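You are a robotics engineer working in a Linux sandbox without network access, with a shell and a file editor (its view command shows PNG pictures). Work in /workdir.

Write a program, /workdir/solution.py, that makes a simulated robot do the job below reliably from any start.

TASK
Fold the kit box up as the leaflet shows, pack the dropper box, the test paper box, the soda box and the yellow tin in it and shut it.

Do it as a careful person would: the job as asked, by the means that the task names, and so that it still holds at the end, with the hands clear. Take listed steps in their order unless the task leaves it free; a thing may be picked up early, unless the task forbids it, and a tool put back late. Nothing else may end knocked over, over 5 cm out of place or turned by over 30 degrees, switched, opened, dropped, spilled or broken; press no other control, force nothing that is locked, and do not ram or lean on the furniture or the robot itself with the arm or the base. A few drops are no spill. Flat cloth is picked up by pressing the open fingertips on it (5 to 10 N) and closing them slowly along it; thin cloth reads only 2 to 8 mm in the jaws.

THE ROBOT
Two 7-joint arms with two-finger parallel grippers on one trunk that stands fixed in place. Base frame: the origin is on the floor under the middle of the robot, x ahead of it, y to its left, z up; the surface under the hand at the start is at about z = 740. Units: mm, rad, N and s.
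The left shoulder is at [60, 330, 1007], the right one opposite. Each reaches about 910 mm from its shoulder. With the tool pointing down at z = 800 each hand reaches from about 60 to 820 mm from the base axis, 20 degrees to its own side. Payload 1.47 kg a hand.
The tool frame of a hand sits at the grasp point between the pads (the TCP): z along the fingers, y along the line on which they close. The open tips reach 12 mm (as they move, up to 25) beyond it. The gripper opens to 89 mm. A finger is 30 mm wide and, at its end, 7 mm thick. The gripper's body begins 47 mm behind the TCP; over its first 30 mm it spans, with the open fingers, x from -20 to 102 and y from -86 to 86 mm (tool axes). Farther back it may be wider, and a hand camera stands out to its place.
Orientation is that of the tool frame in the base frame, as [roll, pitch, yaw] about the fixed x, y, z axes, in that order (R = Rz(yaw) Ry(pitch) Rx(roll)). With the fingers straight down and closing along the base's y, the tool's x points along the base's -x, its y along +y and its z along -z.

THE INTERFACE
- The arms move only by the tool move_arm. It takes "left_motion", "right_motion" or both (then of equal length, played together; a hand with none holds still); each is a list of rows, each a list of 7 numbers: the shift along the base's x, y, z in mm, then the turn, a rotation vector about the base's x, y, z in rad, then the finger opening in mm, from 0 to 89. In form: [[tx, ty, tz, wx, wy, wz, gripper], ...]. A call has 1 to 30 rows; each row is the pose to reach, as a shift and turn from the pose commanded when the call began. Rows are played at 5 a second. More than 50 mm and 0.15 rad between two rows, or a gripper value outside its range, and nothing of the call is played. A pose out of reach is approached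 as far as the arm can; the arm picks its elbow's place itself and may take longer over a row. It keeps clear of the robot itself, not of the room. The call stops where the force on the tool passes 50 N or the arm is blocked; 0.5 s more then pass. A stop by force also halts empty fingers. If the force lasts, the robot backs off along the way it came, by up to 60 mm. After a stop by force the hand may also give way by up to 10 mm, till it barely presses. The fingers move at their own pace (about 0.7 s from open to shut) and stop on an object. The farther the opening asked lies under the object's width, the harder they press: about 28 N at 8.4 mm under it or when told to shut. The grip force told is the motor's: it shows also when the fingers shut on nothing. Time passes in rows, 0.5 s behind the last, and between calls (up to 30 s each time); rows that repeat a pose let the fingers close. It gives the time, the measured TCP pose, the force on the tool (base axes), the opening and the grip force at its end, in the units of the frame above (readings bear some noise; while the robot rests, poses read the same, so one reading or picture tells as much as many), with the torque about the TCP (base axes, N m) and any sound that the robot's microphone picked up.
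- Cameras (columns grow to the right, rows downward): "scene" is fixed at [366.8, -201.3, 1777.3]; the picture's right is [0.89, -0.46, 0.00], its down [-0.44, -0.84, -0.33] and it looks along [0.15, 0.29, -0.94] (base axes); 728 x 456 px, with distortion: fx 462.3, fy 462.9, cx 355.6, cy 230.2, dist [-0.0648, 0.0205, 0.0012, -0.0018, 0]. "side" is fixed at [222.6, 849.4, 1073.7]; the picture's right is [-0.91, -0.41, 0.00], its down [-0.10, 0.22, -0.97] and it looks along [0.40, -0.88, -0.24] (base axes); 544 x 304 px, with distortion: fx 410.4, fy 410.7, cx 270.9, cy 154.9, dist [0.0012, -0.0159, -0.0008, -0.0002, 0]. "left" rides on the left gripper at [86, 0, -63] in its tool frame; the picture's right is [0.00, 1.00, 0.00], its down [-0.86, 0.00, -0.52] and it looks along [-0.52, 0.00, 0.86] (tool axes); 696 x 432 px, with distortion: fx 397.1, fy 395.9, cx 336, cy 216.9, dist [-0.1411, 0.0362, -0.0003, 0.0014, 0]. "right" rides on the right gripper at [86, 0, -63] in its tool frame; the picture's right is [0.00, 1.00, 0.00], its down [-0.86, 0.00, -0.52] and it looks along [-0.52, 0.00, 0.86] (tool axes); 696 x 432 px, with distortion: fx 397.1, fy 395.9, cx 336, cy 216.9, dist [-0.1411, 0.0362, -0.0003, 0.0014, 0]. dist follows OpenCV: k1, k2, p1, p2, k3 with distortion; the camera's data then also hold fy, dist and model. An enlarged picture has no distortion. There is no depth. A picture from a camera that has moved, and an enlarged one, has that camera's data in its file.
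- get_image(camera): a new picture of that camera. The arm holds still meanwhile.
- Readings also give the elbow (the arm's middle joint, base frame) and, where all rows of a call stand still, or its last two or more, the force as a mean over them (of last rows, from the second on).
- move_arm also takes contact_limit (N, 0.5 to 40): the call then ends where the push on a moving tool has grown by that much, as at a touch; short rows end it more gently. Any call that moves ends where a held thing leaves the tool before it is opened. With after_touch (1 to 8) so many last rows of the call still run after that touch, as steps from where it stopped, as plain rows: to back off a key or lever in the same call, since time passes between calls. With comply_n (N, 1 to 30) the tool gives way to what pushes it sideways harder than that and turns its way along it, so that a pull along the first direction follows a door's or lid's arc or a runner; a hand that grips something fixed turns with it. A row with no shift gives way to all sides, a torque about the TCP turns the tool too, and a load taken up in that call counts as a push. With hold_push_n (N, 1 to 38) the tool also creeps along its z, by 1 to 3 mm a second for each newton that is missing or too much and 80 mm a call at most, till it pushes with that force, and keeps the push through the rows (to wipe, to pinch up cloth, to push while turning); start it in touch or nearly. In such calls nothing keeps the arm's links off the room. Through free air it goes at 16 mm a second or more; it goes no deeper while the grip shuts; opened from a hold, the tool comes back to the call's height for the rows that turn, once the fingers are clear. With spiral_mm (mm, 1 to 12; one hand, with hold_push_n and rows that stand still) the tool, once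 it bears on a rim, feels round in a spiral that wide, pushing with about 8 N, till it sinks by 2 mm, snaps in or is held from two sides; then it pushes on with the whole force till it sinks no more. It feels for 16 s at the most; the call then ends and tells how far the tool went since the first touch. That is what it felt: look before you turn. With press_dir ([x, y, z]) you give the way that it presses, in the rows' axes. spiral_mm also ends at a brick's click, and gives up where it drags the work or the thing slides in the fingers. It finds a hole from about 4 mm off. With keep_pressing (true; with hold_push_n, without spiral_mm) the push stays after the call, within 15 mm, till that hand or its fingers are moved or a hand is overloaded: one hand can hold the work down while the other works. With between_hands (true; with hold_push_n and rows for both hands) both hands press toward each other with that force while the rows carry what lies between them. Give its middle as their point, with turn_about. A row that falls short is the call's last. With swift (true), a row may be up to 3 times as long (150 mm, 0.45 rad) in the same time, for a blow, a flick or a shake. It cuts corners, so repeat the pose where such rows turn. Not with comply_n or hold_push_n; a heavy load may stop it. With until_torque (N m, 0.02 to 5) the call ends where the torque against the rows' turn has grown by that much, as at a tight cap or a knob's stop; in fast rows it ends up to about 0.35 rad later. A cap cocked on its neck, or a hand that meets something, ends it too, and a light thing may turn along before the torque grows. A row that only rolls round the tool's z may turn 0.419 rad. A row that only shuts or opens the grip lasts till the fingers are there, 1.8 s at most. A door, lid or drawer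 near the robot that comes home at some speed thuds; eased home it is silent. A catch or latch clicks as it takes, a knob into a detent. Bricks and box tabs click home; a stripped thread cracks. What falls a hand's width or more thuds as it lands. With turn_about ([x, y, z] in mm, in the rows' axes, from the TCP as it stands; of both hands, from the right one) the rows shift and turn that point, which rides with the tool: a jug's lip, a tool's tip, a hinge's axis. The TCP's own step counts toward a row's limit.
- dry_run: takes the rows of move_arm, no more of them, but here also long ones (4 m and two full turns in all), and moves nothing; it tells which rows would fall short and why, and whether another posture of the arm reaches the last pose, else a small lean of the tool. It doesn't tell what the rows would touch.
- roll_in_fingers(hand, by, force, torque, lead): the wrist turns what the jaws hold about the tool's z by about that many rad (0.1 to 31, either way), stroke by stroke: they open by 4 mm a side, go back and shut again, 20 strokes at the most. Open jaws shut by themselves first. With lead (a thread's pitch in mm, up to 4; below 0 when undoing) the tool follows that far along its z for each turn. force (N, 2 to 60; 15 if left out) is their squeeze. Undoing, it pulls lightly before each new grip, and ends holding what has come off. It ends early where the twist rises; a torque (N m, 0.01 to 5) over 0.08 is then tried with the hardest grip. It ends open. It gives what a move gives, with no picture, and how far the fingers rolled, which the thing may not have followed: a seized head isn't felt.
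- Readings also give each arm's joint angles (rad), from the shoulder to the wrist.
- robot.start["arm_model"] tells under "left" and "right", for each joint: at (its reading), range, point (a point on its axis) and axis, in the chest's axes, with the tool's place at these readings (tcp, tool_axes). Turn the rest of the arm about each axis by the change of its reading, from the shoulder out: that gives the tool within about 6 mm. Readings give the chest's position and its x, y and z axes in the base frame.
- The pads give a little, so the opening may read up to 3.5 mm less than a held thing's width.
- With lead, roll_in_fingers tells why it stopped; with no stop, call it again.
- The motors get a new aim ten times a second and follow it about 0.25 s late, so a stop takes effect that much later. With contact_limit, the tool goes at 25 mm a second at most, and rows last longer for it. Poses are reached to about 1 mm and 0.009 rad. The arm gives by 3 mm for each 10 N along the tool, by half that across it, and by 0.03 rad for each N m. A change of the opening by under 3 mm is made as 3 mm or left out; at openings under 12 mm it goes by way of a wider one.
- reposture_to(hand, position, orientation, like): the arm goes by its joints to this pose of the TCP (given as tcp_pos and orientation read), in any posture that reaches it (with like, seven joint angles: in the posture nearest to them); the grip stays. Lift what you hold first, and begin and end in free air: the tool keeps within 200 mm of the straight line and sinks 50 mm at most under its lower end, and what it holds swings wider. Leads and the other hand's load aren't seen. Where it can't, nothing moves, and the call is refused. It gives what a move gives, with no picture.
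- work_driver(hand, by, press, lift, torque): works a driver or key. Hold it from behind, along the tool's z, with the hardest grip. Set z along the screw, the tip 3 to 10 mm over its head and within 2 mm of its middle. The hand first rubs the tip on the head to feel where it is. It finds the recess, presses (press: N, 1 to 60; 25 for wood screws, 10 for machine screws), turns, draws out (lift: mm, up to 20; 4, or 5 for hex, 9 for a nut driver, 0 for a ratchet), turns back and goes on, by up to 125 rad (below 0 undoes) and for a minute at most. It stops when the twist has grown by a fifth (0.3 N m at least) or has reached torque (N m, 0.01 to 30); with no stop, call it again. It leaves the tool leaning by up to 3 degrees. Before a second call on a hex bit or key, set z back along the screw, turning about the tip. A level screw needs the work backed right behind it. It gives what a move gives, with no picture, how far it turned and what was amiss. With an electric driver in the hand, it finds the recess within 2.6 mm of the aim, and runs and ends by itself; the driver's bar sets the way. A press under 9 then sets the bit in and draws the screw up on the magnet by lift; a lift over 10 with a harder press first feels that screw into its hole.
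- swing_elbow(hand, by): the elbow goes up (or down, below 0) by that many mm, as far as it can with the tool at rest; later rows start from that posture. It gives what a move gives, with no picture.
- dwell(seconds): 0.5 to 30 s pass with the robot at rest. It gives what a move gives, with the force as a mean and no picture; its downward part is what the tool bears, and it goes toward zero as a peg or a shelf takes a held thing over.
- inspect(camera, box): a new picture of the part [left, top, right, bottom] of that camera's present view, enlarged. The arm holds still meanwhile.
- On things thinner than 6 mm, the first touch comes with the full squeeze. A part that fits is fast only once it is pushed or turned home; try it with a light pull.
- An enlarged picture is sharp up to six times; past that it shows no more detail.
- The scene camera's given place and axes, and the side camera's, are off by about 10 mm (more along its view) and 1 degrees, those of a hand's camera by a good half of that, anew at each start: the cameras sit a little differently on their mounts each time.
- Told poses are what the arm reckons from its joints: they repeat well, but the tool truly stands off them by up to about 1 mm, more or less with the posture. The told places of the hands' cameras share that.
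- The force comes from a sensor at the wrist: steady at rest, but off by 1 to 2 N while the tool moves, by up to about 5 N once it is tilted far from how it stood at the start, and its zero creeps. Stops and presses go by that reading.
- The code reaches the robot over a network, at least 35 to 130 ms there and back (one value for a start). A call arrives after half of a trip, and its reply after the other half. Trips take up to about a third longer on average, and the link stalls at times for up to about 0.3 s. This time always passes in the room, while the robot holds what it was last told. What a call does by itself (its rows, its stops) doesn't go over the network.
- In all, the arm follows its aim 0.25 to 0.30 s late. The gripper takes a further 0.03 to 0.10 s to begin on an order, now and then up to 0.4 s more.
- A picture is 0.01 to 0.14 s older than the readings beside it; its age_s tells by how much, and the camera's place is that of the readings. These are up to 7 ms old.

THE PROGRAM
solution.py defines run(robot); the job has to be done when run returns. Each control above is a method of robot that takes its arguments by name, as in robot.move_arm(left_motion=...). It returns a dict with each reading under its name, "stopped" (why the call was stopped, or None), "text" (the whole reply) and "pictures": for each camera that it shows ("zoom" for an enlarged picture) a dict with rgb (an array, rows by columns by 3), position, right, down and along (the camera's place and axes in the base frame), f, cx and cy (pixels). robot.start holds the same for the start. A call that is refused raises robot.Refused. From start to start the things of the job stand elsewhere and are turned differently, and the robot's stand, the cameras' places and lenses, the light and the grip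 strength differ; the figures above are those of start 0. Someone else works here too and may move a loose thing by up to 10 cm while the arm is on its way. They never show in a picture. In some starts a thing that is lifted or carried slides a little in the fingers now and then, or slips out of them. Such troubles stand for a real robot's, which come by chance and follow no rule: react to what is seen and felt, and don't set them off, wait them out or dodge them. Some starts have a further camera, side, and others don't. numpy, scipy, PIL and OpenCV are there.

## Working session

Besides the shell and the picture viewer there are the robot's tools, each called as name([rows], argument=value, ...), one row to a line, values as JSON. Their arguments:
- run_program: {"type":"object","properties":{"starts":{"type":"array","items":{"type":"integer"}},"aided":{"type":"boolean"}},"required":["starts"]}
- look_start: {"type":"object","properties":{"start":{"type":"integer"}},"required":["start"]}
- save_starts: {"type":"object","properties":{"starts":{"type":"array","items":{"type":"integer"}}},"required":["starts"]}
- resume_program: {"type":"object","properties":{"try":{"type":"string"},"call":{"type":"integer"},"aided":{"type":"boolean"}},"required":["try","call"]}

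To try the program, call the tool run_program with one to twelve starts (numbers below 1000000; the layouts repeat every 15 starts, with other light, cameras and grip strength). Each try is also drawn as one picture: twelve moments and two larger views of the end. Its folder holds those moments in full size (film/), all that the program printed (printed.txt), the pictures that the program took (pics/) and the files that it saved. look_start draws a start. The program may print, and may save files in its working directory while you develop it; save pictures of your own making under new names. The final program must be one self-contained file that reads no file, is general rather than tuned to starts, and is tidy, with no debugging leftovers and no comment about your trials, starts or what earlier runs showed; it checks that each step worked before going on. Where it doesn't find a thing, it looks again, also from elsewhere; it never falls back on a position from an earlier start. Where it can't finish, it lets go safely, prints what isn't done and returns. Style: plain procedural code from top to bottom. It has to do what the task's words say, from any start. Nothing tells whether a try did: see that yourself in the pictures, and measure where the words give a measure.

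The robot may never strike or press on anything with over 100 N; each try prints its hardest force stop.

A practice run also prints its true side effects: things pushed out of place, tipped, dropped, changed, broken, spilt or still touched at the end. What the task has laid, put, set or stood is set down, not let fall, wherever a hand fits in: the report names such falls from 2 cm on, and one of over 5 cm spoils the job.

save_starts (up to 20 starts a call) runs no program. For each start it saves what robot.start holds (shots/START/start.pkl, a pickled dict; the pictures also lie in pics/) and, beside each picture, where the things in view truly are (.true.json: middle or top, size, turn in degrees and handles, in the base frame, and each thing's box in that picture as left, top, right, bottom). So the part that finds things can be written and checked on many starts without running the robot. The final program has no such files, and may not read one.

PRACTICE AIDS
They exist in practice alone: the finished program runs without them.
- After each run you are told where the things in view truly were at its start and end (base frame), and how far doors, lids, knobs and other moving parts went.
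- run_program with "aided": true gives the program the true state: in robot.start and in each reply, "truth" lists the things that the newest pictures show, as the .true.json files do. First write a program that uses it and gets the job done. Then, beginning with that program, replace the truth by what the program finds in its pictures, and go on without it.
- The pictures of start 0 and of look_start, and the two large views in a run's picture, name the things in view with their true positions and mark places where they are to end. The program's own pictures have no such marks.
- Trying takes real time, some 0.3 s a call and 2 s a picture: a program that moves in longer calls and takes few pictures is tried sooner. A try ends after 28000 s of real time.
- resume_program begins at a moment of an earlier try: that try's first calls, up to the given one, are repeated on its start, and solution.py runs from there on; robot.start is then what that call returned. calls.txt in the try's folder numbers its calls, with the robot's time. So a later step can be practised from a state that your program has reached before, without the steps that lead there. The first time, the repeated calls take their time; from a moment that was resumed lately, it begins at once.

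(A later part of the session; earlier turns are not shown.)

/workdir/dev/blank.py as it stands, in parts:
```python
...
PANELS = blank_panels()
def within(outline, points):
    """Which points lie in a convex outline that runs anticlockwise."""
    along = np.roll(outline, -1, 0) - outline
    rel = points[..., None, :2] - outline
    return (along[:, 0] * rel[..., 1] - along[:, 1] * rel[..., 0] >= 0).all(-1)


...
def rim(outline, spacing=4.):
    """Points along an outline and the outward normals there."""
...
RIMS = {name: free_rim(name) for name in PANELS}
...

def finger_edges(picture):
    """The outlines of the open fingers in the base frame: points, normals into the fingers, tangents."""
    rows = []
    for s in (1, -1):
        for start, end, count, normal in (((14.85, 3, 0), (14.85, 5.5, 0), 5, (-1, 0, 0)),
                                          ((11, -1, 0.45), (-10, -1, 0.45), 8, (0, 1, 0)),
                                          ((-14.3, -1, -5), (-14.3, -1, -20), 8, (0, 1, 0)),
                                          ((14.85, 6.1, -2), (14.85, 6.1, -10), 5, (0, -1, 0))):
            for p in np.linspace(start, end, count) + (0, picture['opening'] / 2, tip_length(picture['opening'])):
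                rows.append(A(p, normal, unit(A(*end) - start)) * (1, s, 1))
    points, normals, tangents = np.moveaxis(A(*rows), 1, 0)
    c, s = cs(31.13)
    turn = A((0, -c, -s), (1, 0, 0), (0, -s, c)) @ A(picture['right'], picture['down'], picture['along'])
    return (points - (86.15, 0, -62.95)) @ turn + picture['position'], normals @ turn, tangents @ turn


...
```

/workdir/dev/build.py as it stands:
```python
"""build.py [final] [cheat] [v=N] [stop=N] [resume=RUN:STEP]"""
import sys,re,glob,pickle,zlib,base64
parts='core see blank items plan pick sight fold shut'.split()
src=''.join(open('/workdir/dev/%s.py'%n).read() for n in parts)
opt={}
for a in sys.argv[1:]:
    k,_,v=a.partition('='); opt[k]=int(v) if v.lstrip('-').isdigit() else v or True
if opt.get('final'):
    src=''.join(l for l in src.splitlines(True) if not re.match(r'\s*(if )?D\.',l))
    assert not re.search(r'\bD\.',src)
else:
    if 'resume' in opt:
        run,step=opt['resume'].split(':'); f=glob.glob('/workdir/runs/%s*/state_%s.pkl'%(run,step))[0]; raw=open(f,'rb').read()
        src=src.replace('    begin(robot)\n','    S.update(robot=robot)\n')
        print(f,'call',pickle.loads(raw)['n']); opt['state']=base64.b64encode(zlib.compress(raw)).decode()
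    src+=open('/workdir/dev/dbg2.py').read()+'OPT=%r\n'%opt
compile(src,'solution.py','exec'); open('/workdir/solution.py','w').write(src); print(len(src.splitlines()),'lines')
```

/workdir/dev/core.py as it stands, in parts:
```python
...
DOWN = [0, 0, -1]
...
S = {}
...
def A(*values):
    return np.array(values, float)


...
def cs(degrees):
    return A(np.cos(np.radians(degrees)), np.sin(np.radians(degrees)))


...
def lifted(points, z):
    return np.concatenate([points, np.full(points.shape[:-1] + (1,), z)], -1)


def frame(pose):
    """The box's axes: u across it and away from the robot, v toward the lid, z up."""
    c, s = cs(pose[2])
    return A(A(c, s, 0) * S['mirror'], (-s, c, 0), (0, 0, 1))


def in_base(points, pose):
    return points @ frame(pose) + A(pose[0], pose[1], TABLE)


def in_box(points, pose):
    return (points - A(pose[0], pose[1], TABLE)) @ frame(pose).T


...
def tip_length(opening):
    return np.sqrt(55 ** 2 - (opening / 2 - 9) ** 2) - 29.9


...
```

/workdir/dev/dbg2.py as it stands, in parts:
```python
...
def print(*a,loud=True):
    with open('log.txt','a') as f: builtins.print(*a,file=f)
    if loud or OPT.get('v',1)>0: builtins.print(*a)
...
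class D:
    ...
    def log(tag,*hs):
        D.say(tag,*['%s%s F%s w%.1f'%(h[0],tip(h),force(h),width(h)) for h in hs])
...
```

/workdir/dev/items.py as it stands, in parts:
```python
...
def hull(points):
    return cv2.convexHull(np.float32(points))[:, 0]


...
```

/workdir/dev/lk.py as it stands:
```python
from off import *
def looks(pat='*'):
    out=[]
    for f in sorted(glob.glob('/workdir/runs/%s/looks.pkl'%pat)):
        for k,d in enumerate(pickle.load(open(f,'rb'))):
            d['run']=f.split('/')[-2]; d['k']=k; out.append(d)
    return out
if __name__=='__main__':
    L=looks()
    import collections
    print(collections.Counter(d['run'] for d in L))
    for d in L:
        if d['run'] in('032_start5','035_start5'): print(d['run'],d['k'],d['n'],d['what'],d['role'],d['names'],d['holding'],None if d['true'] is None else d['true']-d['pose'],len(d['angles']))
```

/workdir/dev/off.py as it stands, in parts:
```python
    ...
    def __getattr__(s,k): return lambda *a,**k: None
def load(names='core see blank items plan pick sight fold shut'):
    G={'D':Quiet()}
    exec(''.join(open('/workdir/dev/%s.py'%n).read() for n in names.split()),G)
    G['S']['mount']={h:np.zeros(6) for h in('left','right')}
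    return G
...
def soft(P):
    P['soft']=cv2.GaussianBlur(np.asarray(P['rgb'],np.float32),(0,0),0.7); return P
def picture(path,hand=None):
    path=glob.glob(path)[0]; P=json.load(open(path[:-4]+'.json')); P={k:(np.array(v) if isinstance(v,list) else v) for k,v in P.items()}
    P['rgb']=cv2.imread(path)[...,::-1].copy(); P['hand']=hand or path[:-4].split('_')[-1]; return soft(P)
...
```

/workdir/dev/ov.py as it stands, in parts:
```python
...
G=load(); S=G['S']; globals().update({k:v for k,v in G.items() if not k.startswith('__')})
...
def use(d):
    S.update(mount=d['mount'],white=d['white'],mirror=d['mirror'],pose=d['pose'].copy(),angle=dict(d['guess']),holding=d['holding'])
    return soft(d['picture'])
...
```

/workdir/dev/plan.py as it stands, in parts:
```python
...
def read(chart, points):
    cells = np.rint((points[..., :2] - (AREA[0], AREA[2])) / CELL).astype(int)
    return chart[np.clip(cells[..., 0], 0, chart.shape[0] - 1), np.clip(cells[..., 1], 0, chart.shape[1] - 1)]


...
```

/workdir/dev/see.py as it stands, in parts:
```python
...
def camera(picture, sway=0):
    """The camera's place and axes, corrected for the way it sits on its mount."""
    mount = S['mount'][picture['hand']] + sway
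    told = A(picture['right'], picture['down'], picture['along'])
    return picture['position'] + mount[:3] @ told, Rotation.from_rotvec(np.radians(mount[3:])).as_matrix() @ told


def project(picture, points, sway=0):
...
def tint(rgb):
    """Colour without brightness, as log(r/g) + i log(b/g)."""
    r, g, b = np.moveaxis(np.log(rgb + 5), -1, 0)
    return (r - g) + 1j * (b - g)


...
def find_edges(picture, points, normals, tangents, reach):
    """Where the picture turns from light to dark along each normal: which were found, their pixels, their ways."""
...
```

View /workdir/v/out.png

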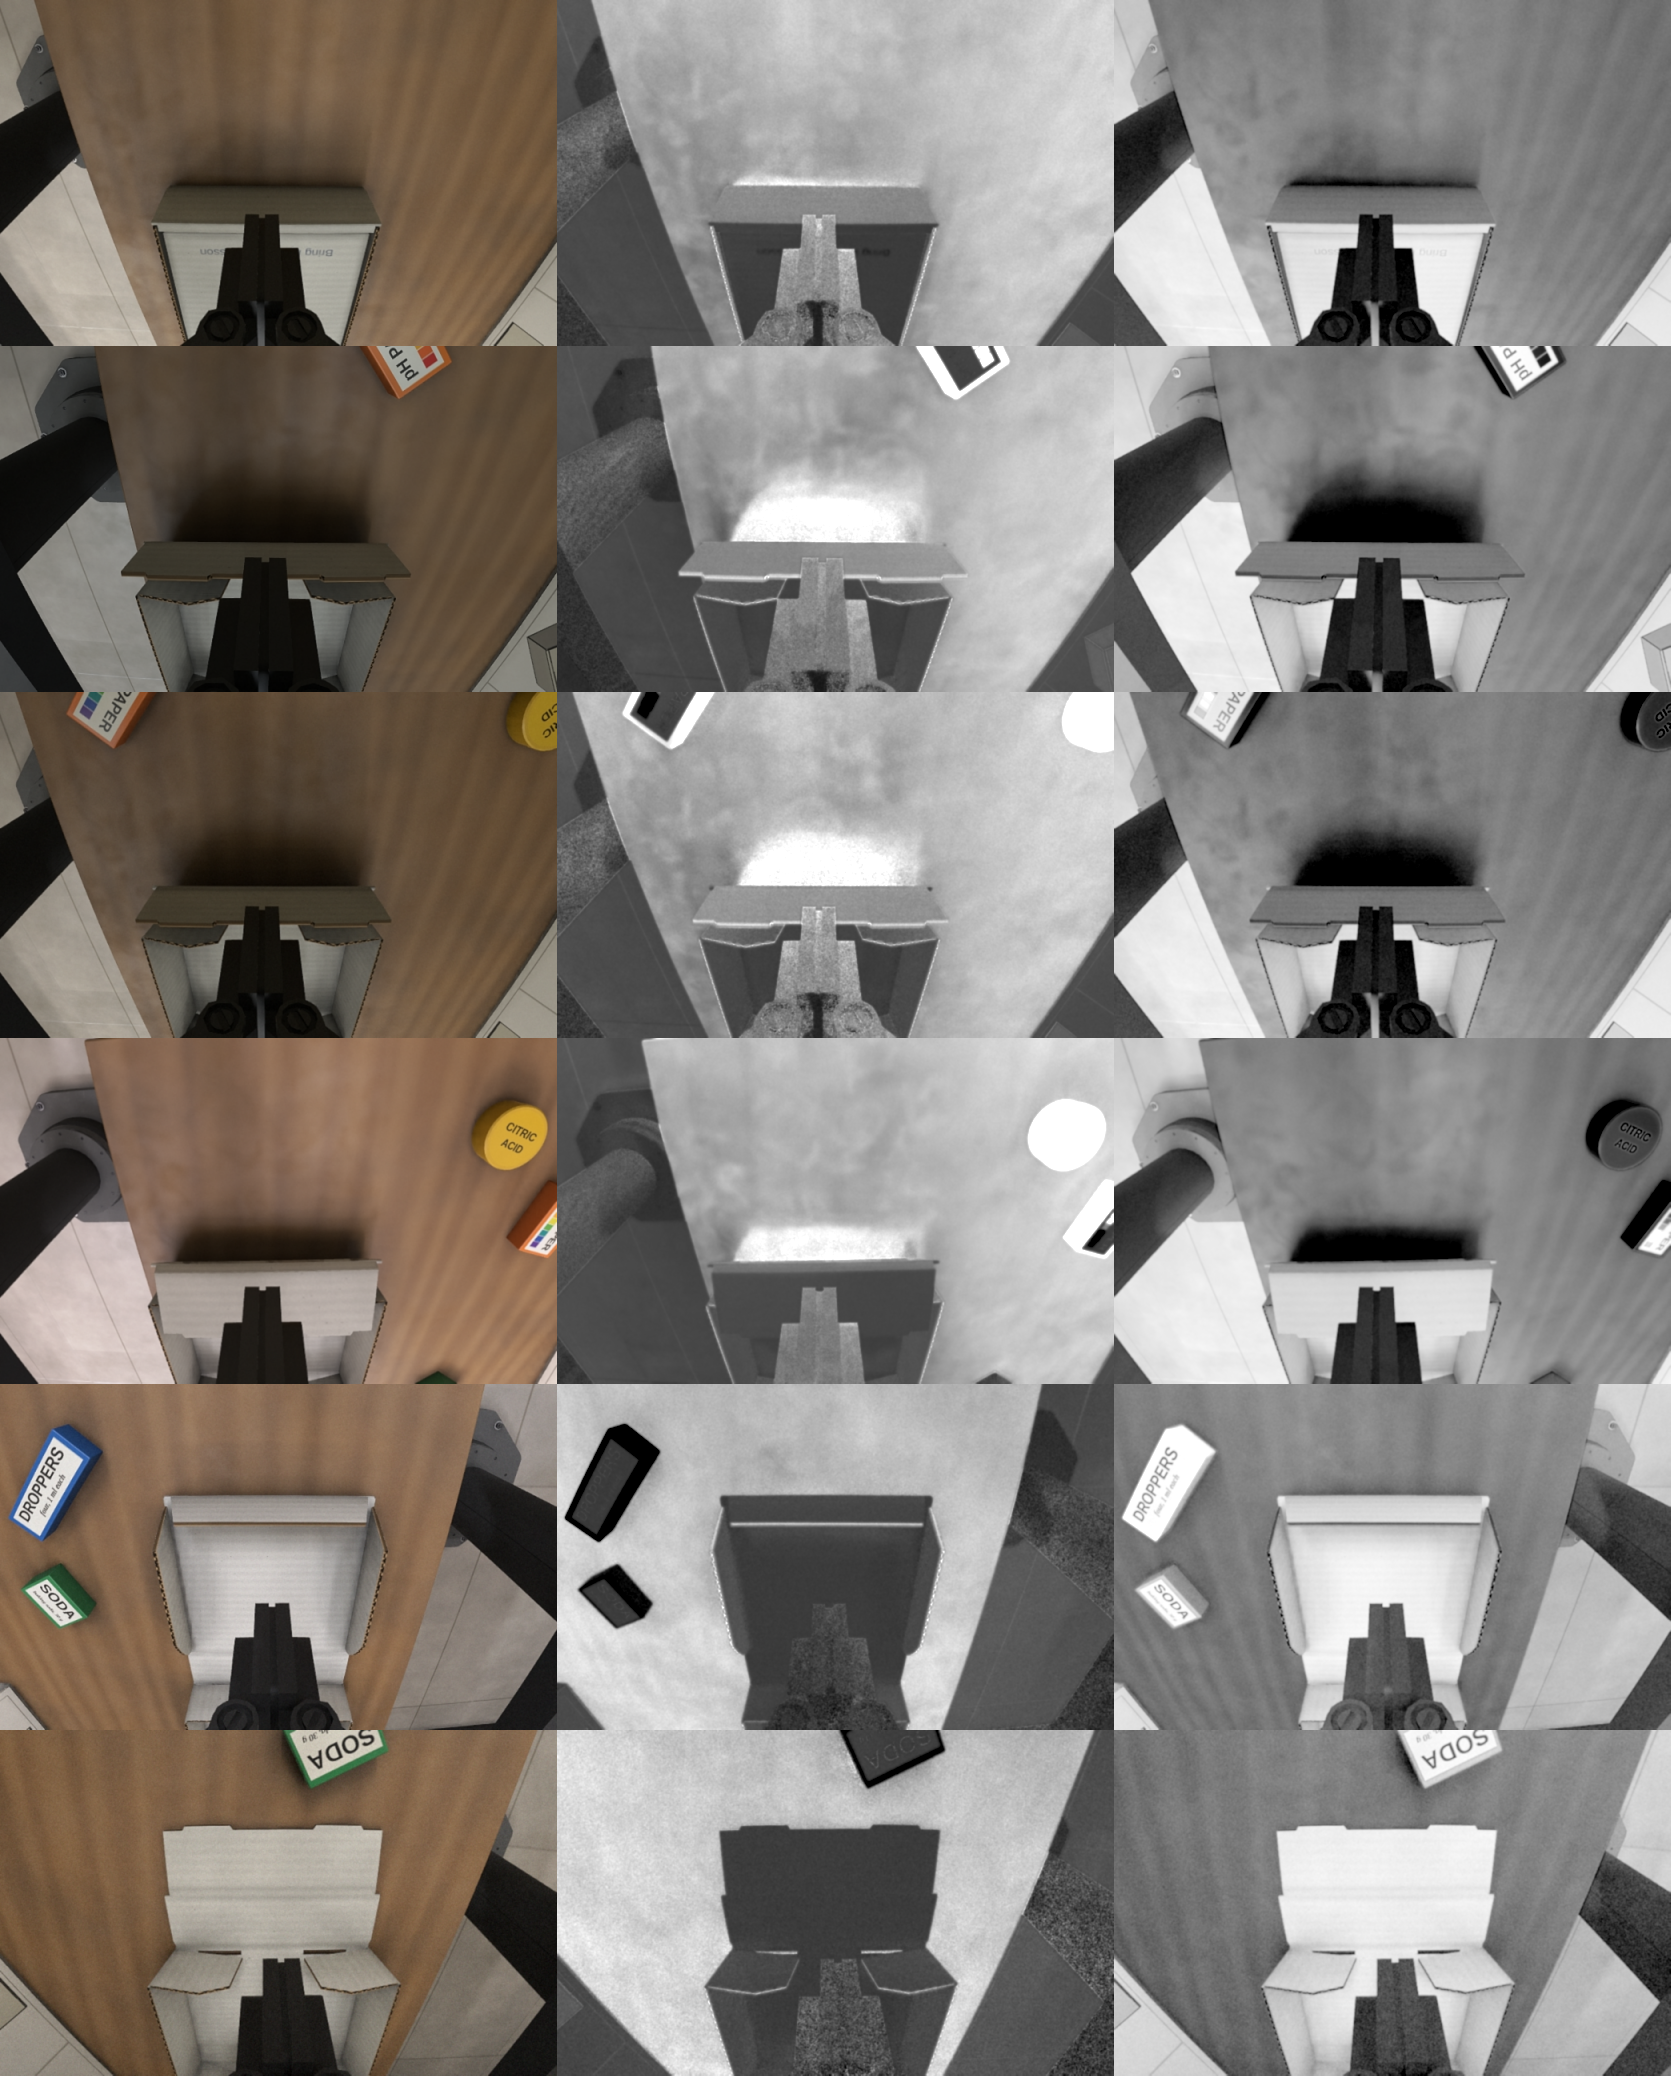

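```bash
cd /workdir/dev; cat > model.py <<'EOF'


# The half-folded box in a picture

OUTLINES = {name: rim(panel[3]) for name, panel in PANELS.items()}


def placed(name, angles):
    """The turn and shift that take a panel from the flat blank to its place on the box."""
    parent, hinge, d, _ = PANELS[name]
    if parent is None:
        return np.eye(3), np.zeros(3)
    turn, shift = placed(parent, angles)
    fold = cv2.Rodrigues(A(d[1], -d[0], 0) * np.radians(angles[name]))[0]
    return turn @ fold, turn @ (hinge - fold @ hinge) + shift


def borne_by(names):
    """The named panels and all that hang on them."""
    more = [name for name in PANELS if PANELS[name][0] in names]
    return list(names) + borne_by(more) if names else []


def contour(picture, pose, angles, names):
    """The rim points of the named panels' faces that the camera sees, and a step along the rim from each."""
    eye = in_box(camera(picture)[0], pose)
    places = {name: placed(name, angles) for name in PANELS}
    parts = []
    for name in names:
        (points, normals), (turn, shift) = OUTLINES[name], places[name]
        facing = np.sign((eye - shift) @ turn[:, 2] - 1.5)
        normals = normals @ turn.T[:2]
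        parts.append((lifted(points, 1.5 + 1.5 * facing) @ turn.T + shift, normals, np.cross(turn[:, 2] * facing, normals)))
    points, normals, tangents = (np.vstack(part) for part in zip(*parts))
    owner = np.repeat([list(PANELS).index(name) for name in names], [len(part[0]) for part in parts])
    rays = points + 2.5 * normals - eye
    clear = np.ones(len(points), bool)
    for k, (name, (turn, shift)) in enumerate(places.items()):
        start, ray = (eye - shift) @ turn, rays @ turn
        reach = (1.5 - start[2]) / (ray[:, 2] + 1e-9)
        clear &= ~((reach > 0) & (reach < 1.04) & (owner != k) & within(PANELS[name][3], start + ray * reach[:, None]))
    return points[clear], tangents[clear]


def edge_map(picture, blur):
    """Which way the picture turns toward the card's colour, strong and faint edges alike; nothing on the fingers."""
    colour = tint(picture['soft'])
    card = cv2.GaussianBlur(np.float32(0.3 * np.log(picture['soft'][..., 1] + 12) - colour.real + colour.imag), (0, 0), blur)
    slope = np.dstack(np.gradient(card)[::-1])
    slope /= cv2.dilate(np.linalg.norm(slope, axis=2), np.ones((int(4 * blur + 1),) * 2))[..., None] + 0.04 / blur
    for s in (1, -1):
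        corners = A(*[(x, s * (picture['opening'] / 2 + y), tip_length(picture['opening']) + z) for x in (17, -17)
                      for y, z in ((-2, 2), (8, 2), (14, -27), (-2, -60), (34, -60))])
        cv2.fillConvexPoly(slope, np.int32(hull(project(picture, from_tool(picture, corners)))), 0)
    return slope


def agreement(picture, edges, poses, points, tangents):
    """For each pose, the length in pixels of a contour that runs along edges of the picture."""
    pixels, ahead = (project(picture, A(*[in_base(p, pose) for pose in poses])) for p in (points, points + 4 * tangents))
    found = cv2.remap(edges, np.float32(np.clip(pixels, -9, 9999)), None, cv2.INTER_LINEAR)
    along = np.clip(ahead - pixels, -20, 20) * S['mirror']
    return (found[..., 0] * along[..., 1] - found[..., 1] * along[..., 0]).sum(1)


def best_pose(picture, edges, pose, angles, names, step, count):
    """The pose on a grid round a pose at which the named panels agree best with the picture."""
    steps = np.stack(np.meshgrid(*[np.arange(-n, n + 1) for n in (count, count, min(count, 5))]), -1).reshape(-1, 3)
    poses = pose + steps * A(step, step, step / 2.5)
    scores = agreement(picture, edges, poses, *contour(picture, pose, angles, names))
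    return poses[np.argmax(scores - 0.1 * np.linalg.norm(steps, axis=1))]


def best_angle(picture, edges, pose, angles, name, choices):
    def score(angle):
        points, tangents = contour(picture, pose, {**angles, name: angle}, borne_by([name]))
        return (agreement(picture, edges, [pose], points, tangents)[0] if len(points) else 0) - 0.2 * abs(angle - angles[name])
    return max(choices, key=score)


def fit_box(picture, names):
    """Fits the box's pose and the angles of the named panels, and trims the other angles."""
    pose, angles = S['pose'], dict(S['angle'])
    coarse, middling, fine = (edge_map(picture, blur) for blur in (4, 2, 1))
    known = [name for name in PANELS if name not in borne_by(names)]
    pose = best_pose(picture, coarse, pose, angles, known, 3, 6)
    pose = best_pose(picture, middling, pose, angles, known, 1, 3)
    for name in names:
        angles[name] = best_angle(picture, middling, pose, angles, name, np.arange(-9, 130, 3))
    for edges, step in ((middling, 2), (fine, 1)):
        for name in PANELS:
            if name in names or angles[name] > 10:
                angles[name] = best_angle(picture, edges, pose, angles, name, angles[name] + step * np.arange(-4, 5))
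        pose = best_pose(picture, edges, pose, angles, list(PANELS), 0.3 * step, 3)
    points, tangents = contour(picture, pose, angles, list(PANELS))
    return agreement(picture, fine, [pose], points, tangents)[0], pose, angles
EOF
python3 - <<'EOF'
import re
s=open('/workdir/dev/blank.py').read()
s=s.replace('''    points, normals, tangents = np.moveaxis(A(*rows), 1, 0)
    c, s = cs(31.13)
    turn = A((0, -c, -s), (1, 0, 0), (0, -s, c)) @ A(picture['right'], picture['down'], picture['along'])
    return (points - (86.15, 0, -62.95)) @ turn + picture['position'], normals @ turn, tangents @ turn
''','''    points, normals, tangents = from_tool(picture, np.moveaxis(A(*rows), 1, 0))
    return points, normals - from_tool(picture, np.zeros(3)), tangents - from_tool(picture, np.zeros(3))
''')
s=s.replace('''def finger_edges(picture):''','''def from_tool(picture, points):
    c, s = cs(31.13)
    turn = A((0, -c, -s), (1, 0, 0), (0, -s, c)) @ A(picture['right'], picture['down'], picture['along'])
    return (points - (86.15, 0, -62.95)) @ turn + picture['position']


def finger_edges(picture):''')
open('/workdir/dev/blank.py','w').write(s)
for f in ('off.py','build.py'):
    s=open('/workdir/dev/'+f).read().replace('core see blank items','core see blank model items'); open('/workdir/dev/'+f,'w').write(s)
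EOF
cat > tf.py <<'EOF'
from ov import *
from multiprocessing import Pool
cv2.setNumThreads(1)
def brief(n): return n[:7] if isinstance(n,str) else n[0][:7]+'-+'[n[1]>0]
def one(d):
    if d['true'] is None: return
    P=use(d); t=time.time(); sc,pose,ang=G['fit_box'](P,d['names']); t=time.time()-t
    e=pose-d['true']; bad=abs(e[:2]).max()>2 or abs(e[2])>1
    ea={n:ang[n]-a for n,a in d['angles'].items()}
    s=' '.join('%s=%d%+d'%(brief(n),d['angles'][n],v) for n,v in ea.items() if abs(v)>(4 if n in d['names'] else 8))
    return e,sc,t,(bad or s),'%s %2d %-3s %-22s %s sc%4d %s'%(d['run'],d['k'],d['role'],' '.join(map(brief,d['names'])),e,sc,s)
if __name__=='__main__':
    R=[r for r in Pool(2).map(one,looks(sys.argv[1])) if r]
    for r in R:
        if r[3] or len(sys.argv)>2: print(r[4])
    E=np.array([r[0] for r in R]); print(len(R),'median',np.median(abs(E),0).round(2).tolist(),'90%',np.percentile(abs(E),90,0).round(2).tolist(),'score',np.percentile([r[1] for r in R],[0,5,50,100]),'t',np.mean([r[2] for r in R]))
EOF
OMP_NUM_THREADS=1 OPENBLAS_NUM_THREADS=1 python3 tf.py '03[2589]*'
```

```text
032_start5 15 F   front w wall to        [ 0.1 -8.4  0.1] sc 256 
032_start5 18 F   front w                [-1.5  1.9 -0.3] sc 336 front w=89+4 wall to=73+27 inner w=105-15 side-=88+8
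032_start5 20 L                          [ 0.7 -1.8  0.2] sc 790 wall to=88-15 inner w=90+15
032_start5 21 L   wing+                  [ 0.9 -2.2  0. ] sc 735 
032_start5 22 L   wing+                  [ 0.3 -2.2  0.1] sc 670 
032_start5 24 L   wing-                  [ 0.3 -2.1  0.2] sc 606 
032_start5 26 L   flap                   [ 1.   0.8 -0. ] sc 754 flap=94+5
032_start5 27 L                          [0.3 2.2 0.1] sc 786 
032_start5 28 L   back wa                [  5.4 -15.8   0.3] sc 469 
032_start5 29 L   back wa                [-0.1  1.   1.6] sc 365 flap=50+45 wing-=88-10
035_start5  1 top                        [0.3 0.  0. ] sc 744 wall to=92+12 inner w=87-12
035_start5  6 F   back wa lid            [ 0.3  0.  -0.2] sc 586 wall to=92+9
035_start5  8 F   back wa lid            [ 4.6 -0.5 -0.2] sc 687 back wa=87+11 lid=94-4
038_start2  5 L                          [ 1.  -2.7  0. ] sc 762 
038_start2  9 L   back ea+               [ 2.  -0.7 -0.4] sc 671 back ea+=84+6
038_start2 15 F   front w wall to        [ 4.1 -4.1  3.7] sc 232 front w=0-9 wall to=0-7
038_start2 16 F   front w wall to        [-0.8  1.2 -0.2] sc 343 wall to=9+19 inner w=21-21
038_start2 18 F   front w                [ 7.   3.2 -0.2] sc 287 front w=51+86 wall to=9+81 inner w=55+34 side+=80+16 side-=80+18
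038_start2 19 F   front w                [ 6.3  3.3 -0.1] sc 334 front w=52+88 wall to=29+54 inner w=70+19 side+=80+9 side-=80+17
038_start2 20 F   front w                [ 6.6  3.2 -0.2] sc 337 front w=52+88 wall to=29+56 inner w=70+19 side+=80+9 side-=80+14
038_start2 21 F   front w                [ 6.7  3.1 -0.1] sc 443 front w=52+5 wall to=29+67 inner w=70+19 side+=80+9 side-=80+13
038_start2 22 F   front w                [6.4 3.1 0. ] sc 424 front w=52+5 wall to=29+67 inner w=70+19 side+=80+9 side-=80+14
038_start2 23 F   front w                [ 6.6  2.7 -0. ] sc 327 front w=52+85 wall to=29+58 inner w=70+19 side+=80+9 side-=80+17
038_start4  3 F   side-                  [-0.1 -0.3 -0. ] sc 450 side-=0-7
038_start4  7 L   back ea-               [-1.8 -0.6  0.4] sc 604 back ea-=87+6
038_start4 15 F   front w wall to        [  0.9 -16.9   0.2] sc 220 
038_start4 16 F   front w wall to        [ 0.7 15.4  0.1] sc 237 wall to=33+9
038_start4 17 F   front w                [ 1.  12.9  0.2] sc 423 front w=42+70
038_start4 18 F   front w                [8.1 1.9 0.1] sc 608 front w=51+7 wall to=53+43 inner w=51+38 side+=80+10 side-=80+15
038_start4 19 F   front w                [ 7.8  2.8 -0.2] sc 419 front w=52+81 wall to=53+32 inner w=51+38 side+=80+10 side-=80+16
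038_start4 20 F   front w                [ 7.1 30.  -0.2] sc 284 front w=13+31 inner w=5+82 side+=79+9 front e+=86+10
038_start4 21 F   front w                [ 10.8 -18.3  -0. ] sc 103 front w=11-11 wall to=149-51 inner w=30+65 side+=75+14
038_start4 22 F   front w                [ 10.7 -17.1  -0.2] sc 114 front w=12-10 wall to=149-50 inner w=30+59 side+=75+14 side-=75+16
038_start4 23 F   front w                [ 11.3 -18.3  -0.1] sc 109 front w=12-11 wall to=149-51 inner w=30+59 side+=75+14 side-=75+14
039_start4  0 F   front w                [ 0.7 15.4 -0.2] sc 238 front w=42+6
039_start4  1 F   front w                [ 3.   1.6 -0.1] sc 438 front w=89-39 wall to=74+22 inner w=104-14 side-=88+8
90 median [0.7, 0.88, 0.13] 90% [6.6, 8.85, 0.33] score [103.5 234.7 561.  824.5] t 1.3257903337478638
```

```bash
cd /workdir/runs; grep -v SHORT 038_start2/log.txt | sed -n '/== 9 /,$p' | head -42 | cut -c1-170; echo; grep -v SHORT 039_start4/log.txt | cut -c1-170; echo;  grep -v SHORT 036_start6/log.txt | sed -n '/== 9 /,/== 11/p' | cut -c1-170
```

```text
== 9 #152 t=277 raising the front wall
   #156 F [469.3  27.7 180.7] 
   lift 0.8 [47.5  0.8] [46.2 13.7] [42.5 25.4] [34.7 38.2] [-1.2 -9.   2.8]
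   #167 lifted [469.2  27.5 180.6] wall to=4
   over l[   0.9 -113.2   43.5] F[ 2.4 -5.   0.7] w53.6
   pinch l[   0.4 -140.2   20.8] F[ 0.3 -9.5  4.3] w3.2
   #178 F [469.2  26.8 180.7] front w=43 wall to=9 inner w=21
== 10 #178 t=324 locking the front wall
   #182 F [469.2  26.8 180.7] 
   #185 stopped: stopped in row 7 (left hand): the held thing left the tool; the commanded pose is now the  l[  1.9 -70.8  51.4] F[ 0.3 -1.2  2.3] r[ 0.5 34.7  9.4] F[-0.
   down l[  2.9 -74.2  24.9] F[ 0.2 -3.1 12.2] w44.4
   closing l[  2.3 -76.3  19.9] F[ 1.9 -0.5  8.6] w44.0
   closing l[  2.4 -80.   18.3] F[ 0.4 -1.4  8.1] w38.0
   closing l[  2.1 -80.9  16.6] F[ 1.4 -0.9  6.2] w35.6
   seat l[  2.1 -81.2  14.5] F[-0.6 -1.1 11. ] w36.0
   #198 F [469.8  27.  180.7] front w=51 inner w=55 side+=80 side-=80
   down l[  1.2 -68.   31.9] F[-7.5  2.1 23.2] w48.0
   closing l[  1.  -70.9  26.8] F[-6.7  2.5 22.2] w45.2
   closing l[  1.4 -75.5  24. ] F[-7.6  0.3 21.7] w30.0
   closing l[  1.5 -80.6  14.5] F[1.9 1.7 1.8] w16.8
   seat l[  0.6 -83.7  11.7] F[-1.1 -3.4  8. ] w9.2
   #213 F [469.8  27.4 180.6] wall to=29 inner w=70
   down l[  2.4 -71.4  29.6] F[-1.4 -1.  13.2] w64.4
   closing l[  2.7 -73.7  25.4] F[-1.7  0.7 11.5] w66.0
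   closing l[  2.7 -76.4  23.4] F[-1.4  1.   9.8] w60.4
   closing l[  2.7 -81.8  17.2] F[ 1.6 -1.7  5.7] w45.6
   seat l[  2.7 -85.2  10.9] F[ 2.3 -5.8  4.9] w38.4
   #228 F [469.8  27.6 180.6] 
   down l[  2.7 -69.8  30.5] F[-1.3  0.9 13.2] w67.6
   closing l[  2.9 -73.4  26. ] F[ 0.6  1.9 10.6] w70.4
   closing l[  3.  -74.5  25.7] F[-0.6  4.  12. ] w64.8
   closing l[  3.1 -76.2  23.6] F[ 0.1  3.6 11.6] w59.2
   seat l[  3.  -82.1  12.5] F[ 0.9 -2.1  6.3] w44.4
   #243 F [469.8  27.6 180.5] 
   down l[  2.  -70.   29.3] F[-2.5  0.8 12.3] w68.8
   closing l[  2.2 -73.4  26.1] F[-0.6  1.2 10.7] w70.4
   closing l[  2.2 -75.5  24.5] F[ 0.2  2.8 10.4] w65.2
   closing l[  2.3 -76.3  22.8] F[-0.3  3.5 11.6] w60.8
   seat l[  2.2 -81.8  12.5] F[-0.6 -2.2  7.7] w44.8
   #258 F [470.4  27.6 180.3] 
   down l[  2.5 -71.3  29.2] F[-0.9 -0.7 12.8] w66.4
   closing l[  2.4 -74.3  25.2] F[-0.4  0.4 11.1] w66.8

== 10 #196 t=356 locking the front wall
   #200 F [571.4  82.6 179.7] front w=42 wall to=33 side+=76 front e+=86 back ea+=84 side-=77 front e-=87 back ea-=86
   #204 rolled [571.6  82.8 179.8] front w=87 wall to=74 inner w=10 side+=84 front e+=104 side-=84 front e-=103
   #207 backed [571.6  82.8 179.8] wall to=83 inner w=8 side+=87 front e+=101 side-=87 front e-=100
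   down l[  1.  -74.4  22.8] F[ 0.2 -1.1  6.6] w35.6
   #210 down [571.6  82.8 179.8] front w=90 wall to=97 inner w=44 side+=90 front e+=91 side-=90 front e-=91
   closing l[  1.1 -77.4  18.3] F[-0.2 -1.8  7.4] w29.7
   #213 closing [571.6  82.8 179.8] inner w=55
   closing l[  1.3 -77.8  18.4] F[2.5 1.5 2.8] w24.4
   #216 closing [571.6  82.8 179.8] inner w=59
   closing l[  1.2 -80.3  19.5] F[2.3 2.  1.2] w18.0
   #219 closing [571.6  82.8 179.8] wall to=84 inner w=79 front e+=89 front e-=89
   closing l[  1.  -81.2  19.8] F[1.3 0.9 3.9] w14.7
   #222 closing [571.4  82.8 179.8] wall to=74 inner w=95 side-=88
   wiggle l[  0.4 -82.2  16.7] F[-1.4  0.8 -0.3] w11.2
   #226 wiggle [572.4  82.4 179.7] wall to=65 inner w=111 side+=88
   wiggle l[  1.1 -82.6  17.1] F[ 1.5 -0.  -1.9] w11.2
   #230 wiggle [571.8  82.4 179.9] 
   wiggle l[  0.6 -82.3  16.3] F[ 3.3  0.6 -3.9] w11.2
   #234 wiggle [572.2  82.4 179.9] 
   wiggle l[  1.1 -82.2  16.6] F[ 5.   0.5 -2.6] w11.2
   #238 wiggle [572.2  82.4 179.9] 
   seat l[  0.8 -83.3  16.2] F[-3.3 -1.6  9.2] w9.2
   #245 F [571.8  82.4 179.9] wall to=74 inner w=104
   #251 L [567.6  80.3 179.8] 
   #254 heard: click, click
   hold front wall l[  1.9 -75.2  51.5] F[-6.9 -0.1 21.6] w0.0
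Not done: stopped for practice.
   #266 end [568.5  80.6 179.8] wall to=90 inner w=89

== 9 #231 t=473 raising the front wall
   #235 F [577.   74.6 176.1] 
   lift 0.6 [47.  0.] [45.6 12.9] [41.8 25.8] [31.8 38.4] [-2.4 -7.3  3. ]
   over l[   0.3 -113.2   42.6] F[-0.4 -2.8  0.9] w52.8
   pinch l[  -0.1 -134.5   19.9] F[ 1.4 -0.3  0.3] w2.8
   #255 F [577.   74.6 176.1] front w=41 wall to=35
== 10 #255 t=517 locking the front wall
   #259 F [577.   74.6 176.1] 
   down l[  0.2 -74.3  19.8] F[-0.6  1.1  2.2] w35.6
   closing l[  0.4 -78.   15.7] F[-0.1  1.1  2.8] w29.2
   closing l[  0.2 -79.1  15.8] F[0.4 2.9 3.5] w24.0
   closing l[  0.4 -79.3  16.1] F[-0.7  3.7  4.2] w18.0
   seat l[  0.3 -83.   16.4] F[-5.2 -0.6 12.9] w9.2
   #274 F [577.2  74.6 176.1] front w=89 wall to=74 inner w=104 side+=88 front e+=89 side-=88 front e-=89
   #280 L [570.7  71.8 176.2] 
   #283 heard: click, click
   hold front wall l[  1.3 -75.4  51.7] F[-7.8 -0.1 21.6] w0.0
== 11 #286 t=569 folding a wing ('wing', 1)
```

```bash
cd /workdir/dev; cat > model.py <<'EOF'


# The half-folded box in pictures

OUTLINES = {name: rim(panel[3]) for name, panel in PANELS.items()}
RANGES = {'front wall': range(0, 100, 4), 'wall top': range(0, 100, 6), 'back wall': range(0, 96, 2), 'lid': range(0, 100, 4)}


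def placed(name, angles):
    """The turn and shift that take a panel from the flat blank to the box. The wall top's two creases count as alike."""
    parent, hinge, d, _ = PANELS[name]
    if parent is None:
        return np.eye(3), np.zeros(3)
    turn, shift = placed(parent, angles)
    fold = cv2.Rodrigues(A(d[1], -d[0], 0) * np.radians(angles[parent if name == 'inner wall' else name]))[0]
    return turn @ fold, turn @ (hinge - fold @ hinge) + shift


def borne_by(names):
    """The named panels and all that hang on them."""
    return [name for name in PANELS if name in names or PANELS[name][0] in names or PANELS.get(PANELS[name][0], [0])[0] in names]


def contour(eye, angles, names):
    """The rim points of the named panels' faces that can be seen from an eye, and the rim's way at each."""
    places = {name: placed(name, angles) for name in PANELS}
    parts = []
    for name in names:
        (points, normals), (turn, shift) = OUTLINES[name], places[name]
        facing = np.sign((eye - shift) @ turn[:, 2] - 1.5)
        parts.append((lifted(points, 1.5 + 1.5 * facing) @ turn.T + shift, normals @ turn.T[:2],
                      normals[:, ::-1] * (-facing, facing) @ turn.T[:2], np.full(len(points), list(PANELS).index(name))))
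    points, normals, tangents, owner = (np.concatenate(part) for part in zip(*parts))
    clear = np.ones(len(points), bool)
    for k, (name, (turn, shift)) in enumerate(places.items()):
        start, ray = (eye - shift) @ turn, (points + 2.5 * normals - eye) @ turn
        reach = (1.5 - start[2]) / (ray[:, 2] + 1e-9)
        clear &= ~((reach > 0) & (reach < 1.04) & (owner != k) & within(PANELS[name][3], start + ray * reach[:, None]))
    return points[clear], tangents[clear]


def edge_map(picture, blur):
    """Which way the picture turns toward the card's colour, strong and faint edges alike; nothing on the fingers."""
    colour = tint(picture['soft'])
    card = cv2.GaussianBlur(np.float32(0.3 * np.log(picture['soft'][..., 1] + 12) - colour.real + colour.imag), (0, 0), blur)
    slope = np.dstack(np.gradient(card)[::-1])
    slope /= cv2.dilate(np.linalg.norm(slope, axis=2), np.ones((4 * blur + 1,) * 2))[..., None] + 0.04 / blur
    for s in (1, -1):
        corners = A(*[(x, s * (picture['opening'] / 2 + y), tip_length(picture['opening']) + z) for x in (17, -17)
                      for y, z in ((-2, 2), (8, 2), (14, -27), (-2, -60), (34, -60))])
        cv2.fillConvexPoly(slope, np.int32(hull(project(picture, from_tool(picture, corners)))), 0)
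    return slope


def agreement(pictures, blur, poses, angles, names=PANELS):
    """For each of some near poses, how many pixels of the named panels' rims run along edges in the pictures."""
    total = np.zeros(len(poses))
    for picture in pictures:
        points, tangents = contour(in_box(camera(picture)[0], np.mean(poses, 0)), angles, names)
        if len(points):
            pixels, ahead = (project(picture, A(*[in_base(p, pose) for pose in poses])) for p in (points, points + 4 * tangents))
            found = cv2.remap(picture['edges'][blur], np.float32(np.clip(pixels, -9, 9999)), None, cv2.INTER_LINEAR)
            along = np.clip(ahead - pixels, -20, 20) * S['mirror']
            total += (found[..., 0] * along[..., 1] - found[..., 1] * along[..., 0]).sum(1)
    return total


def best_pose(pictures, blur, pose, angles, step, count):
    """The best pose on a grid round a pose, and its score. Poses near the last known one are preferred."""
    steps = np.stack(np.meshgrid(*[np.arange(-count, count + 1)] * 3), -1).reshape(-1, 3)
    poses = pose + steps * A(step, step, step / 2.5)
    scores = agreement(pictures, blur, poses, angles) - 3 * np.linalg.norm((poses - S['pose']) * (1, 1, 2.5), axis=1)
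    return scores.max(), poses[scores.argmax()]


def best_angles(pictures, blur, pose, angles, ranges):
    """The angles with the best of the given values for some panels. Values near the expected ones are preferred."""
    def score(trial):
        change = sum(abs(trial[name] - S['angle'][name]) for name in ranges)
        return agreement(pictures, blur, [pose], trial, borne_by(ranges))[0] - 0.4 * change
    return max(({**angles, **dict(zip(ranges, values))} for values in product(*ranges.values())), key=score)


def fit_box(pictures, names, starts):
    """Fits the box from each of some poses: the named panels' angles anew, the others near their last ones."""
    fits = []
    for pose in starts:
        angles = S['angle']
        if names:
            angles = best_angles(pictures, 4, pose, angles, {name: RANGES.get(name, range(-9, 130, 3)) for name in names})
        for blur, step, count in ((2, 2, 7), (2, 1, 4), (1, 1, 2)):
            for name in PANELS:
                if name in names or angles[name] > 10:
                    ranges = {name: angles[name] + step * np.arange(-count, count + 1) / (2 if name in ('back wall', 'lid') else 1)}
                    angles = best_angles(pictures, blur, pose, angles, ranges)
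            score, pose = best_pose(pictures, blur, pose, angles, 0.3 * blur, 3)
        fits.append((score, pose, angles))
    return max(fits, key=lambda fit: fit[0])


def track_box(pictures, names):
    for picture in pictures:
        picture['edges'] = {blur: edge_map(picture, blur) for blur in (1, 2, 4)}
    pose = best_pose(pictures, 2, best_pose(pictures, 4, S['pose'], S['angle'], 3, 6)[1], S['angle'], 1, 3)[1]
    return fit_box(pictures, names, [pose] + [S['pose']] * bool(np.linalg.norm(pose - S['pose']) > 3))
EOF
sed -i 's/^import re$/import re\nfrom itertools import product/' core.py
cat > tf.py <<'EOF'
import os
os.environ['OMP_NUM_THREADS']=os.environ['OPENBLAS_NUM_THREADS']='1'
from ov import *
from multiprocessing import Pool
cv2.setNumThreads(1)
def brief(n): return n[:7] if isinstance(n,str) else n[0][:7]+'-+'[n[1]>0]
def merge(a):
    a=dict(a)
    if 'wall top' in a and 'inner wall' in a: a['wall top']=(a['wall top']+a['inner wall'])/2
    else: a.pop('wall top',0)
    a.pop('inner wall',0); return a
def one(d):
    if d['true'] is None: return
    P=use(d); S['angle'].update(merge(S['angle'])); S['angle']['inner wall']=0
    names=d['names']
    if names==('front wall',): names=('front wall','wall top')
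    t=time.time(); sc,pose,ang=G['track_box']([P]+[soft(p) for p in d.get('more',[])],names); t=time.time()-t
    e=pose-d['true']; bad=abs(e[:2]).max()>2.5 or abs(e[2])>1
    T=merge(d['angles']); ea={n:ang[n]-a for n,a in T.items()}
    s=' '.join('%s=%d%+d'%(brief(n),T[n],v) for n,v in ea.items() if abs(v)>(4 if n in names else 8))
    return e,sc,t,(bad or s),'%s %2d %-3s %-16s %s sc%4d %s'%(d['run'],d['k'],d['role'],' '.join(map(brief,names)),e,sc,s)
if __name__=='__main__':
    R=[r for r in Pool(2).map(one,looks(sys.argv[1]),1) if r]
    for r in R:
        if r[3] or len(sys.argv)>2: print(r[4])
    E=np.array([r[0] for r in R]); print(len(R),'median',np.median(abs(E),0).round(2).tolist(),'90%',np.percentile(abs(E),90,0).round(2).tolist(),'score',np.percentile([r[1] for r in R],[0,5,50,100]),'t',np.mean([r[2] for r in R]),max(r[2] for r in R))
EOF
python3 tf.py '03*'
```

```text
032_start5 12 F   front e-         [-0.8  0.2 -0.3] sc 474 front e-=86-43
032_start5 16 F   front w wall to  [-0.6  2.4  0.1] sc 426 wall to=18-12
032_start5 17 F   front w wall to  [0.6 1.9 0.2] sc 420 wall to=18-12
032_start5 18 F   front w wall to  [ 0.9  0.8 -0.3] sc 371 wall to=89+6
032_start5 26 L   flap             [0.4 0.9 0.1] sc 755 flap=94+5
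032_start5 29 L   back wa          [-0.2  1.3  0.5] sc 488 flap=50+27
035_start5  0 top                  [ 0.9  0.8 -0.4] sc 950 wall to=89+14
035_start5  1 top                  [ 0.3 -0.6 -0.1] sc 916 wall to=89+15 front e+=89-11
035_start5  2 top                  [ 0.6  0.  -0.1] sc 910 wall to=89+14 front e+=89-11
035_start5  3 top                  [ 0.6  1.  -0.5] sc 759 front w=89-9
035_start5  5 top                  [ 0.3  0.6 -0.1] sc 796 front w=89-9
035_start5  6 F   back wa lid      [ 0.3  0.6 -0.2] sc 738 back wa=39+55
035_start5  8 F   back wa lid      [-0.7 -0.2  0. ] sc 527 back wa=87-7 lid=94-4
036_start3  6 L                    [2.1 2.7 0.2] sc 671 
036_start6  6 L                    [ 0.4 -2.8 -0.1] sc 745 
036_start6 15 F   front e+         [ 0.1 -0.2  0.1] sc 545 front e+=85-7
036_start6 17 F   front w wall to  [0.6 0.9 0. ] sc 563 wall to=18-12
036_start6 18 F   front w wall to  [0.  0.9 0. ] sc 566 wall to=18-12
036_start6 19 F   front w wall to  [0.4 0.6 0.2] sc 528 wall to=89+6
036_start6 20 L                    [ 0.7 -2.5 -0.1] sc 669 
036_start6 21 L                    [ 0.4 -2.5  0. ] sc 729 
036_start6 22 L   wing+            [ 0.2 -2.5 -0.1] sc 671 
036_start6 24 L   wing-            [-0.6 -2.7  0.1] sc 611 
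036_start6 25 L   wing-            [ 0.2 -2.8 -0. ] sc 595 
036_start6 26 L   wing-            [-0.9 -2.8  0.1] sc 533 
036_start6 27 L   flap             [ 0.6 -3.  -0.1] sc 543 
036_start6 28 L   flap             [ 0.3 -0.7 -0.1] sc 689 flap=94+5
036_start6 31 L   back wa          [ 0.2 -0.4  0. ] sc 421 flap=50+46
036_start6 32 top                  [-0.3  0.5 -0.3] sc 997 wall to=89+14
037_start3  1 F   front w wall to  [ 0.7 -2.4 -0. ] sc 793 wall to=18-11
038_start2  7 L   back ea-         [ 0.7 -0.5  0.2] sc 651 back ea-=86+4
038_start2  9 L   back ea+         [ 0.7 -0.3 -0. ] sc 710 back ea+=84+4
038_start2 12 F   front e-         [-0.7 -0.5 -0.1] sc 508 front e-=87-44
038_start2 16 F   front w wall to  [-0.8  0.9 -0.1] sc 590 wall to=15-9
038_start2 17 F   front w wall to  [-0.6  0.6 -0.1] sc 556 wall to=15-9
038_start2 18 F   front w wall to  [ 6.4  2.1 -0.4] sc 347 front w=51+45 wall to=32+63 side+=80+16 side-=80+18
038_start2 19 F   front w wall to  [0.3 0.8 0. ] sc 399 front w=52+24 wall to=49+46 front e-=87-11
038_start2 20 F   front w wall to  [ 0.3  0.7 -0. ] sc 389 front w=52+22 wall to=49+46 front e-=86-10
038_start2 21 F   front w wall to  [ 0.6  0.6 -0.1] sc 379 front w=52+24 wall to=49+46 side-=80+20
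038_start2 22 F   front w wall to  [ 0.   0.6 -0.1] sc 401 front w=52+23 wall to=49+46 front e-=86-11
038_start2 23 F   front w wall to  [0.6 0.3 0. ] sc 368 front w=52+23 wall to=49+46 side-=80+20
038_start4 12 F   front e-         [-0.1 -0.1 -0. ] sc 508 front e-=87-48
038_start4 14 F   front e+         [ 0.9 -0.6  0.1] sc 513 front e+=86-8
038_start4 16 F   front w wall to  [ 1.  -0.9  0.2] sc 493 wall to=16-10
038_start4 17 F   front w wall to  [1.6 0.6 0.1] sc 651 wall to=16-10
038_start4 18 F   front w wall to  [ 0.1  0.4 -0. ] sc 569 front w=51+27 wall to=52+43 front e+=86-11 side-=80+18
038_start4 19 F   front w wall to  [ 0.1  0.3 -0.1] sc 594 front w=52+23 wall to=52+43 front e+=86-12 side-=80+19
038_start4 20 F   front w wall to  [-2.  10.2  0. ] sc 425 front w=13+20 wall to=49-43
038_start4 21 F   front w wall to  [ 0.2 -1.5  0. ] sc 441 side+=75+11
038_start4 22 F   front w wall to  [ 0.9 -0.4  0.1] sc 496 wall to=89-4
039_start4  0 F   front w wall to  [1.  0.9 0. ] sc 641 wall to=16-10
039_start4  1 F   front w wall to  [ 0.9  0.5 -0.3] sc 436 wall to=89+6 side-=88+9
146 median [0.49, 0.6, 0.1] 90% [1.06, 2.14, 0.25] score [347.  420.8 590.8 997. ] t 3.192832242952634 9.88687777519226
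```

```bash
cd /workdir/dev; cat > res.py <<'EOF'
from ov import *
import collections
acc=collections.defaultdict(list)
for d in looks('03*'):
    if d['true'] is None: continue
    P=use(d); ang={**d['guess'],**d['angles']}
    if abs(ang['back wall'])>3 : continue
    for name in ('flap','lid',('wing',1),('wing',-1),'inner wall','back wall','front wall',('side',1),('side',-1),('front ear',1),('back ear',1)):
        n=name; flat=True
        while n!='floor': flat&=abs(ang[n])<2; n=PANELS[n][0]
        if not flat: continue
        pts,nor=RIMS[name]
        if not len(pts): continue
        X=in_base(lifted(pts,3.),d['true']); N=lifted(nor,0.)@frame(d['true'])
        ok,found,across=find_edges(P,X,N,np.cross(N,DOWN),5)
        px=project(P,X[ok]); sc=((project(P,X[ok]+N[ok])-px)*across).sum(1)
        off=((found-px)*across).sum(1)/sc
        for p,n_,o in zip(pts[ok],nor[ok],off): acc[name,tuple(n_.round(1)),d['run'][:10],tuple((p//25*25).astype(int).tolist()) if name=='flap' and abs(n_[0])>.5 else ()].append(o)
keys=sorted({(str(k[0]),k[1],k[3]) for k in acc}); runs=sorted({k[2] for k in acc}); print(runs)
for n,nn,c in keys:
    row=[np.median(v) for r in runs for k,v in acc.items() if (str(k[0]),k[1],k[3],k[2])==(n,nn,c,r) and len(v)>8]
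    if row: print(n,np.array(nn),c,np.array(row))
EOF
python3 res.py
```

```text
['032_start5', '036_start3', '036_start4', '036_start6', '037_start3', '038_start2', '038_start4', '039_start4']
('back ear', 1) [0. 1.] () [-0.3]
('back ear', 1) [0.9 0.5] () [-0.2 -0.5]
('back ear', 1) [1. 0.] () [-0.1  0.1 -0.1 -1.4 -1.1 -0.1]
('front ear', 1) [ 0. -1.] () [0.5 0.4 0.6 0.3 0.2 0.5]
('front ear', 1) [ 0.9 -0.5] () [ 0.  -0.   0.1 -0.7 -0.6 -0. ]
('front ear', 1) [1. 0.] () [-0.2 -0.2 -0.3 -1.  -0.9 -0.5]
('side', -1) [-1.  0.] () [-1.1 -0.7 -0.8 -0.4]
('side', 1) [1. 0.] () [-0.2 -0.  -0.2 -1.2 -0.9 -0.2]
('wing', -1) [-1.  0.] () [-1.2 -2.  -0.6 -1.3 -0.3 -0.7]
('wing', -1) [-0.9 -0.5] () [-1.6 -2.2 -1.6 -1.2 -0.3]
('wing', -1) [-0.7 -0.7] () [-1.6 -2.3 -2.3 -1.3 -0.5]
('wing', -1) [-0.5 -0.8] () [-1.9 -2.7]
('wing', -1) [-0.4  0.9] () [1.5 1.6 2.2 2.  1.7 1.8]
('wing', -1) [-0.3 -1. ] () [-2.1 -3.3]
('wing', 1) [0.4 0.9] () [1.9 2.7 2.4 2.6 1.6 1.9]
('wing', 1) [ 0.5 -0.8] () [0.8]
('wing', 1) [ 0.7 -0.7] () [ 1.  -0.7 -1.4  0.2 -0.8]
('wing', 1) [ 0.9 -0.5] () [ 1.2 -0.3 -1.1  0.4 -0.8]
('wing', 1) [1. 0.] () [ 1.5  0.3 -0.3  0.7 -0.7 -0.2]
flap [-1.   0.3] (-75, 275) [0.2]
flap [-1.   0.3] (-75, 300) [-0.6  0.4]
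flap [-1.   0.3] (-75, 325) [-0.5  0.5]
flap [0. 1.] () [1.5 1.9 2.3 2.2 1.5 1.7]
flap [1.  0.3] (50, 275) [0.6]
flap [1.  0.3] (50, 300) [1.8 0.7]
flap [1.  0.3] (50, 325) [2.  0.8]
front wall [ 0. -1.] () [ 0.3  0.7 -0.2 -0.1  0. ]
inner wall [-1.  -0.1] () [-0.5 -0.2 -0.6 -0.2  0.   0.1 -0.5]
inner wall [ 0. -1.] () [ 0.1 -0.1 -0.4 -0.5 -0.1 -0.4 -0.4]
inner wall [ 1.  -0.1] () [-0.2 -0.2 -0.2 -0.6 -0.5 -0.7 -0.3]
lid [-1.  0.] () [-1.4 -0.5 -1.5]
lid [0. 1.] () [-0.3  0.6]
lid [1. 0.] () [ 0.7 -0.4]
```

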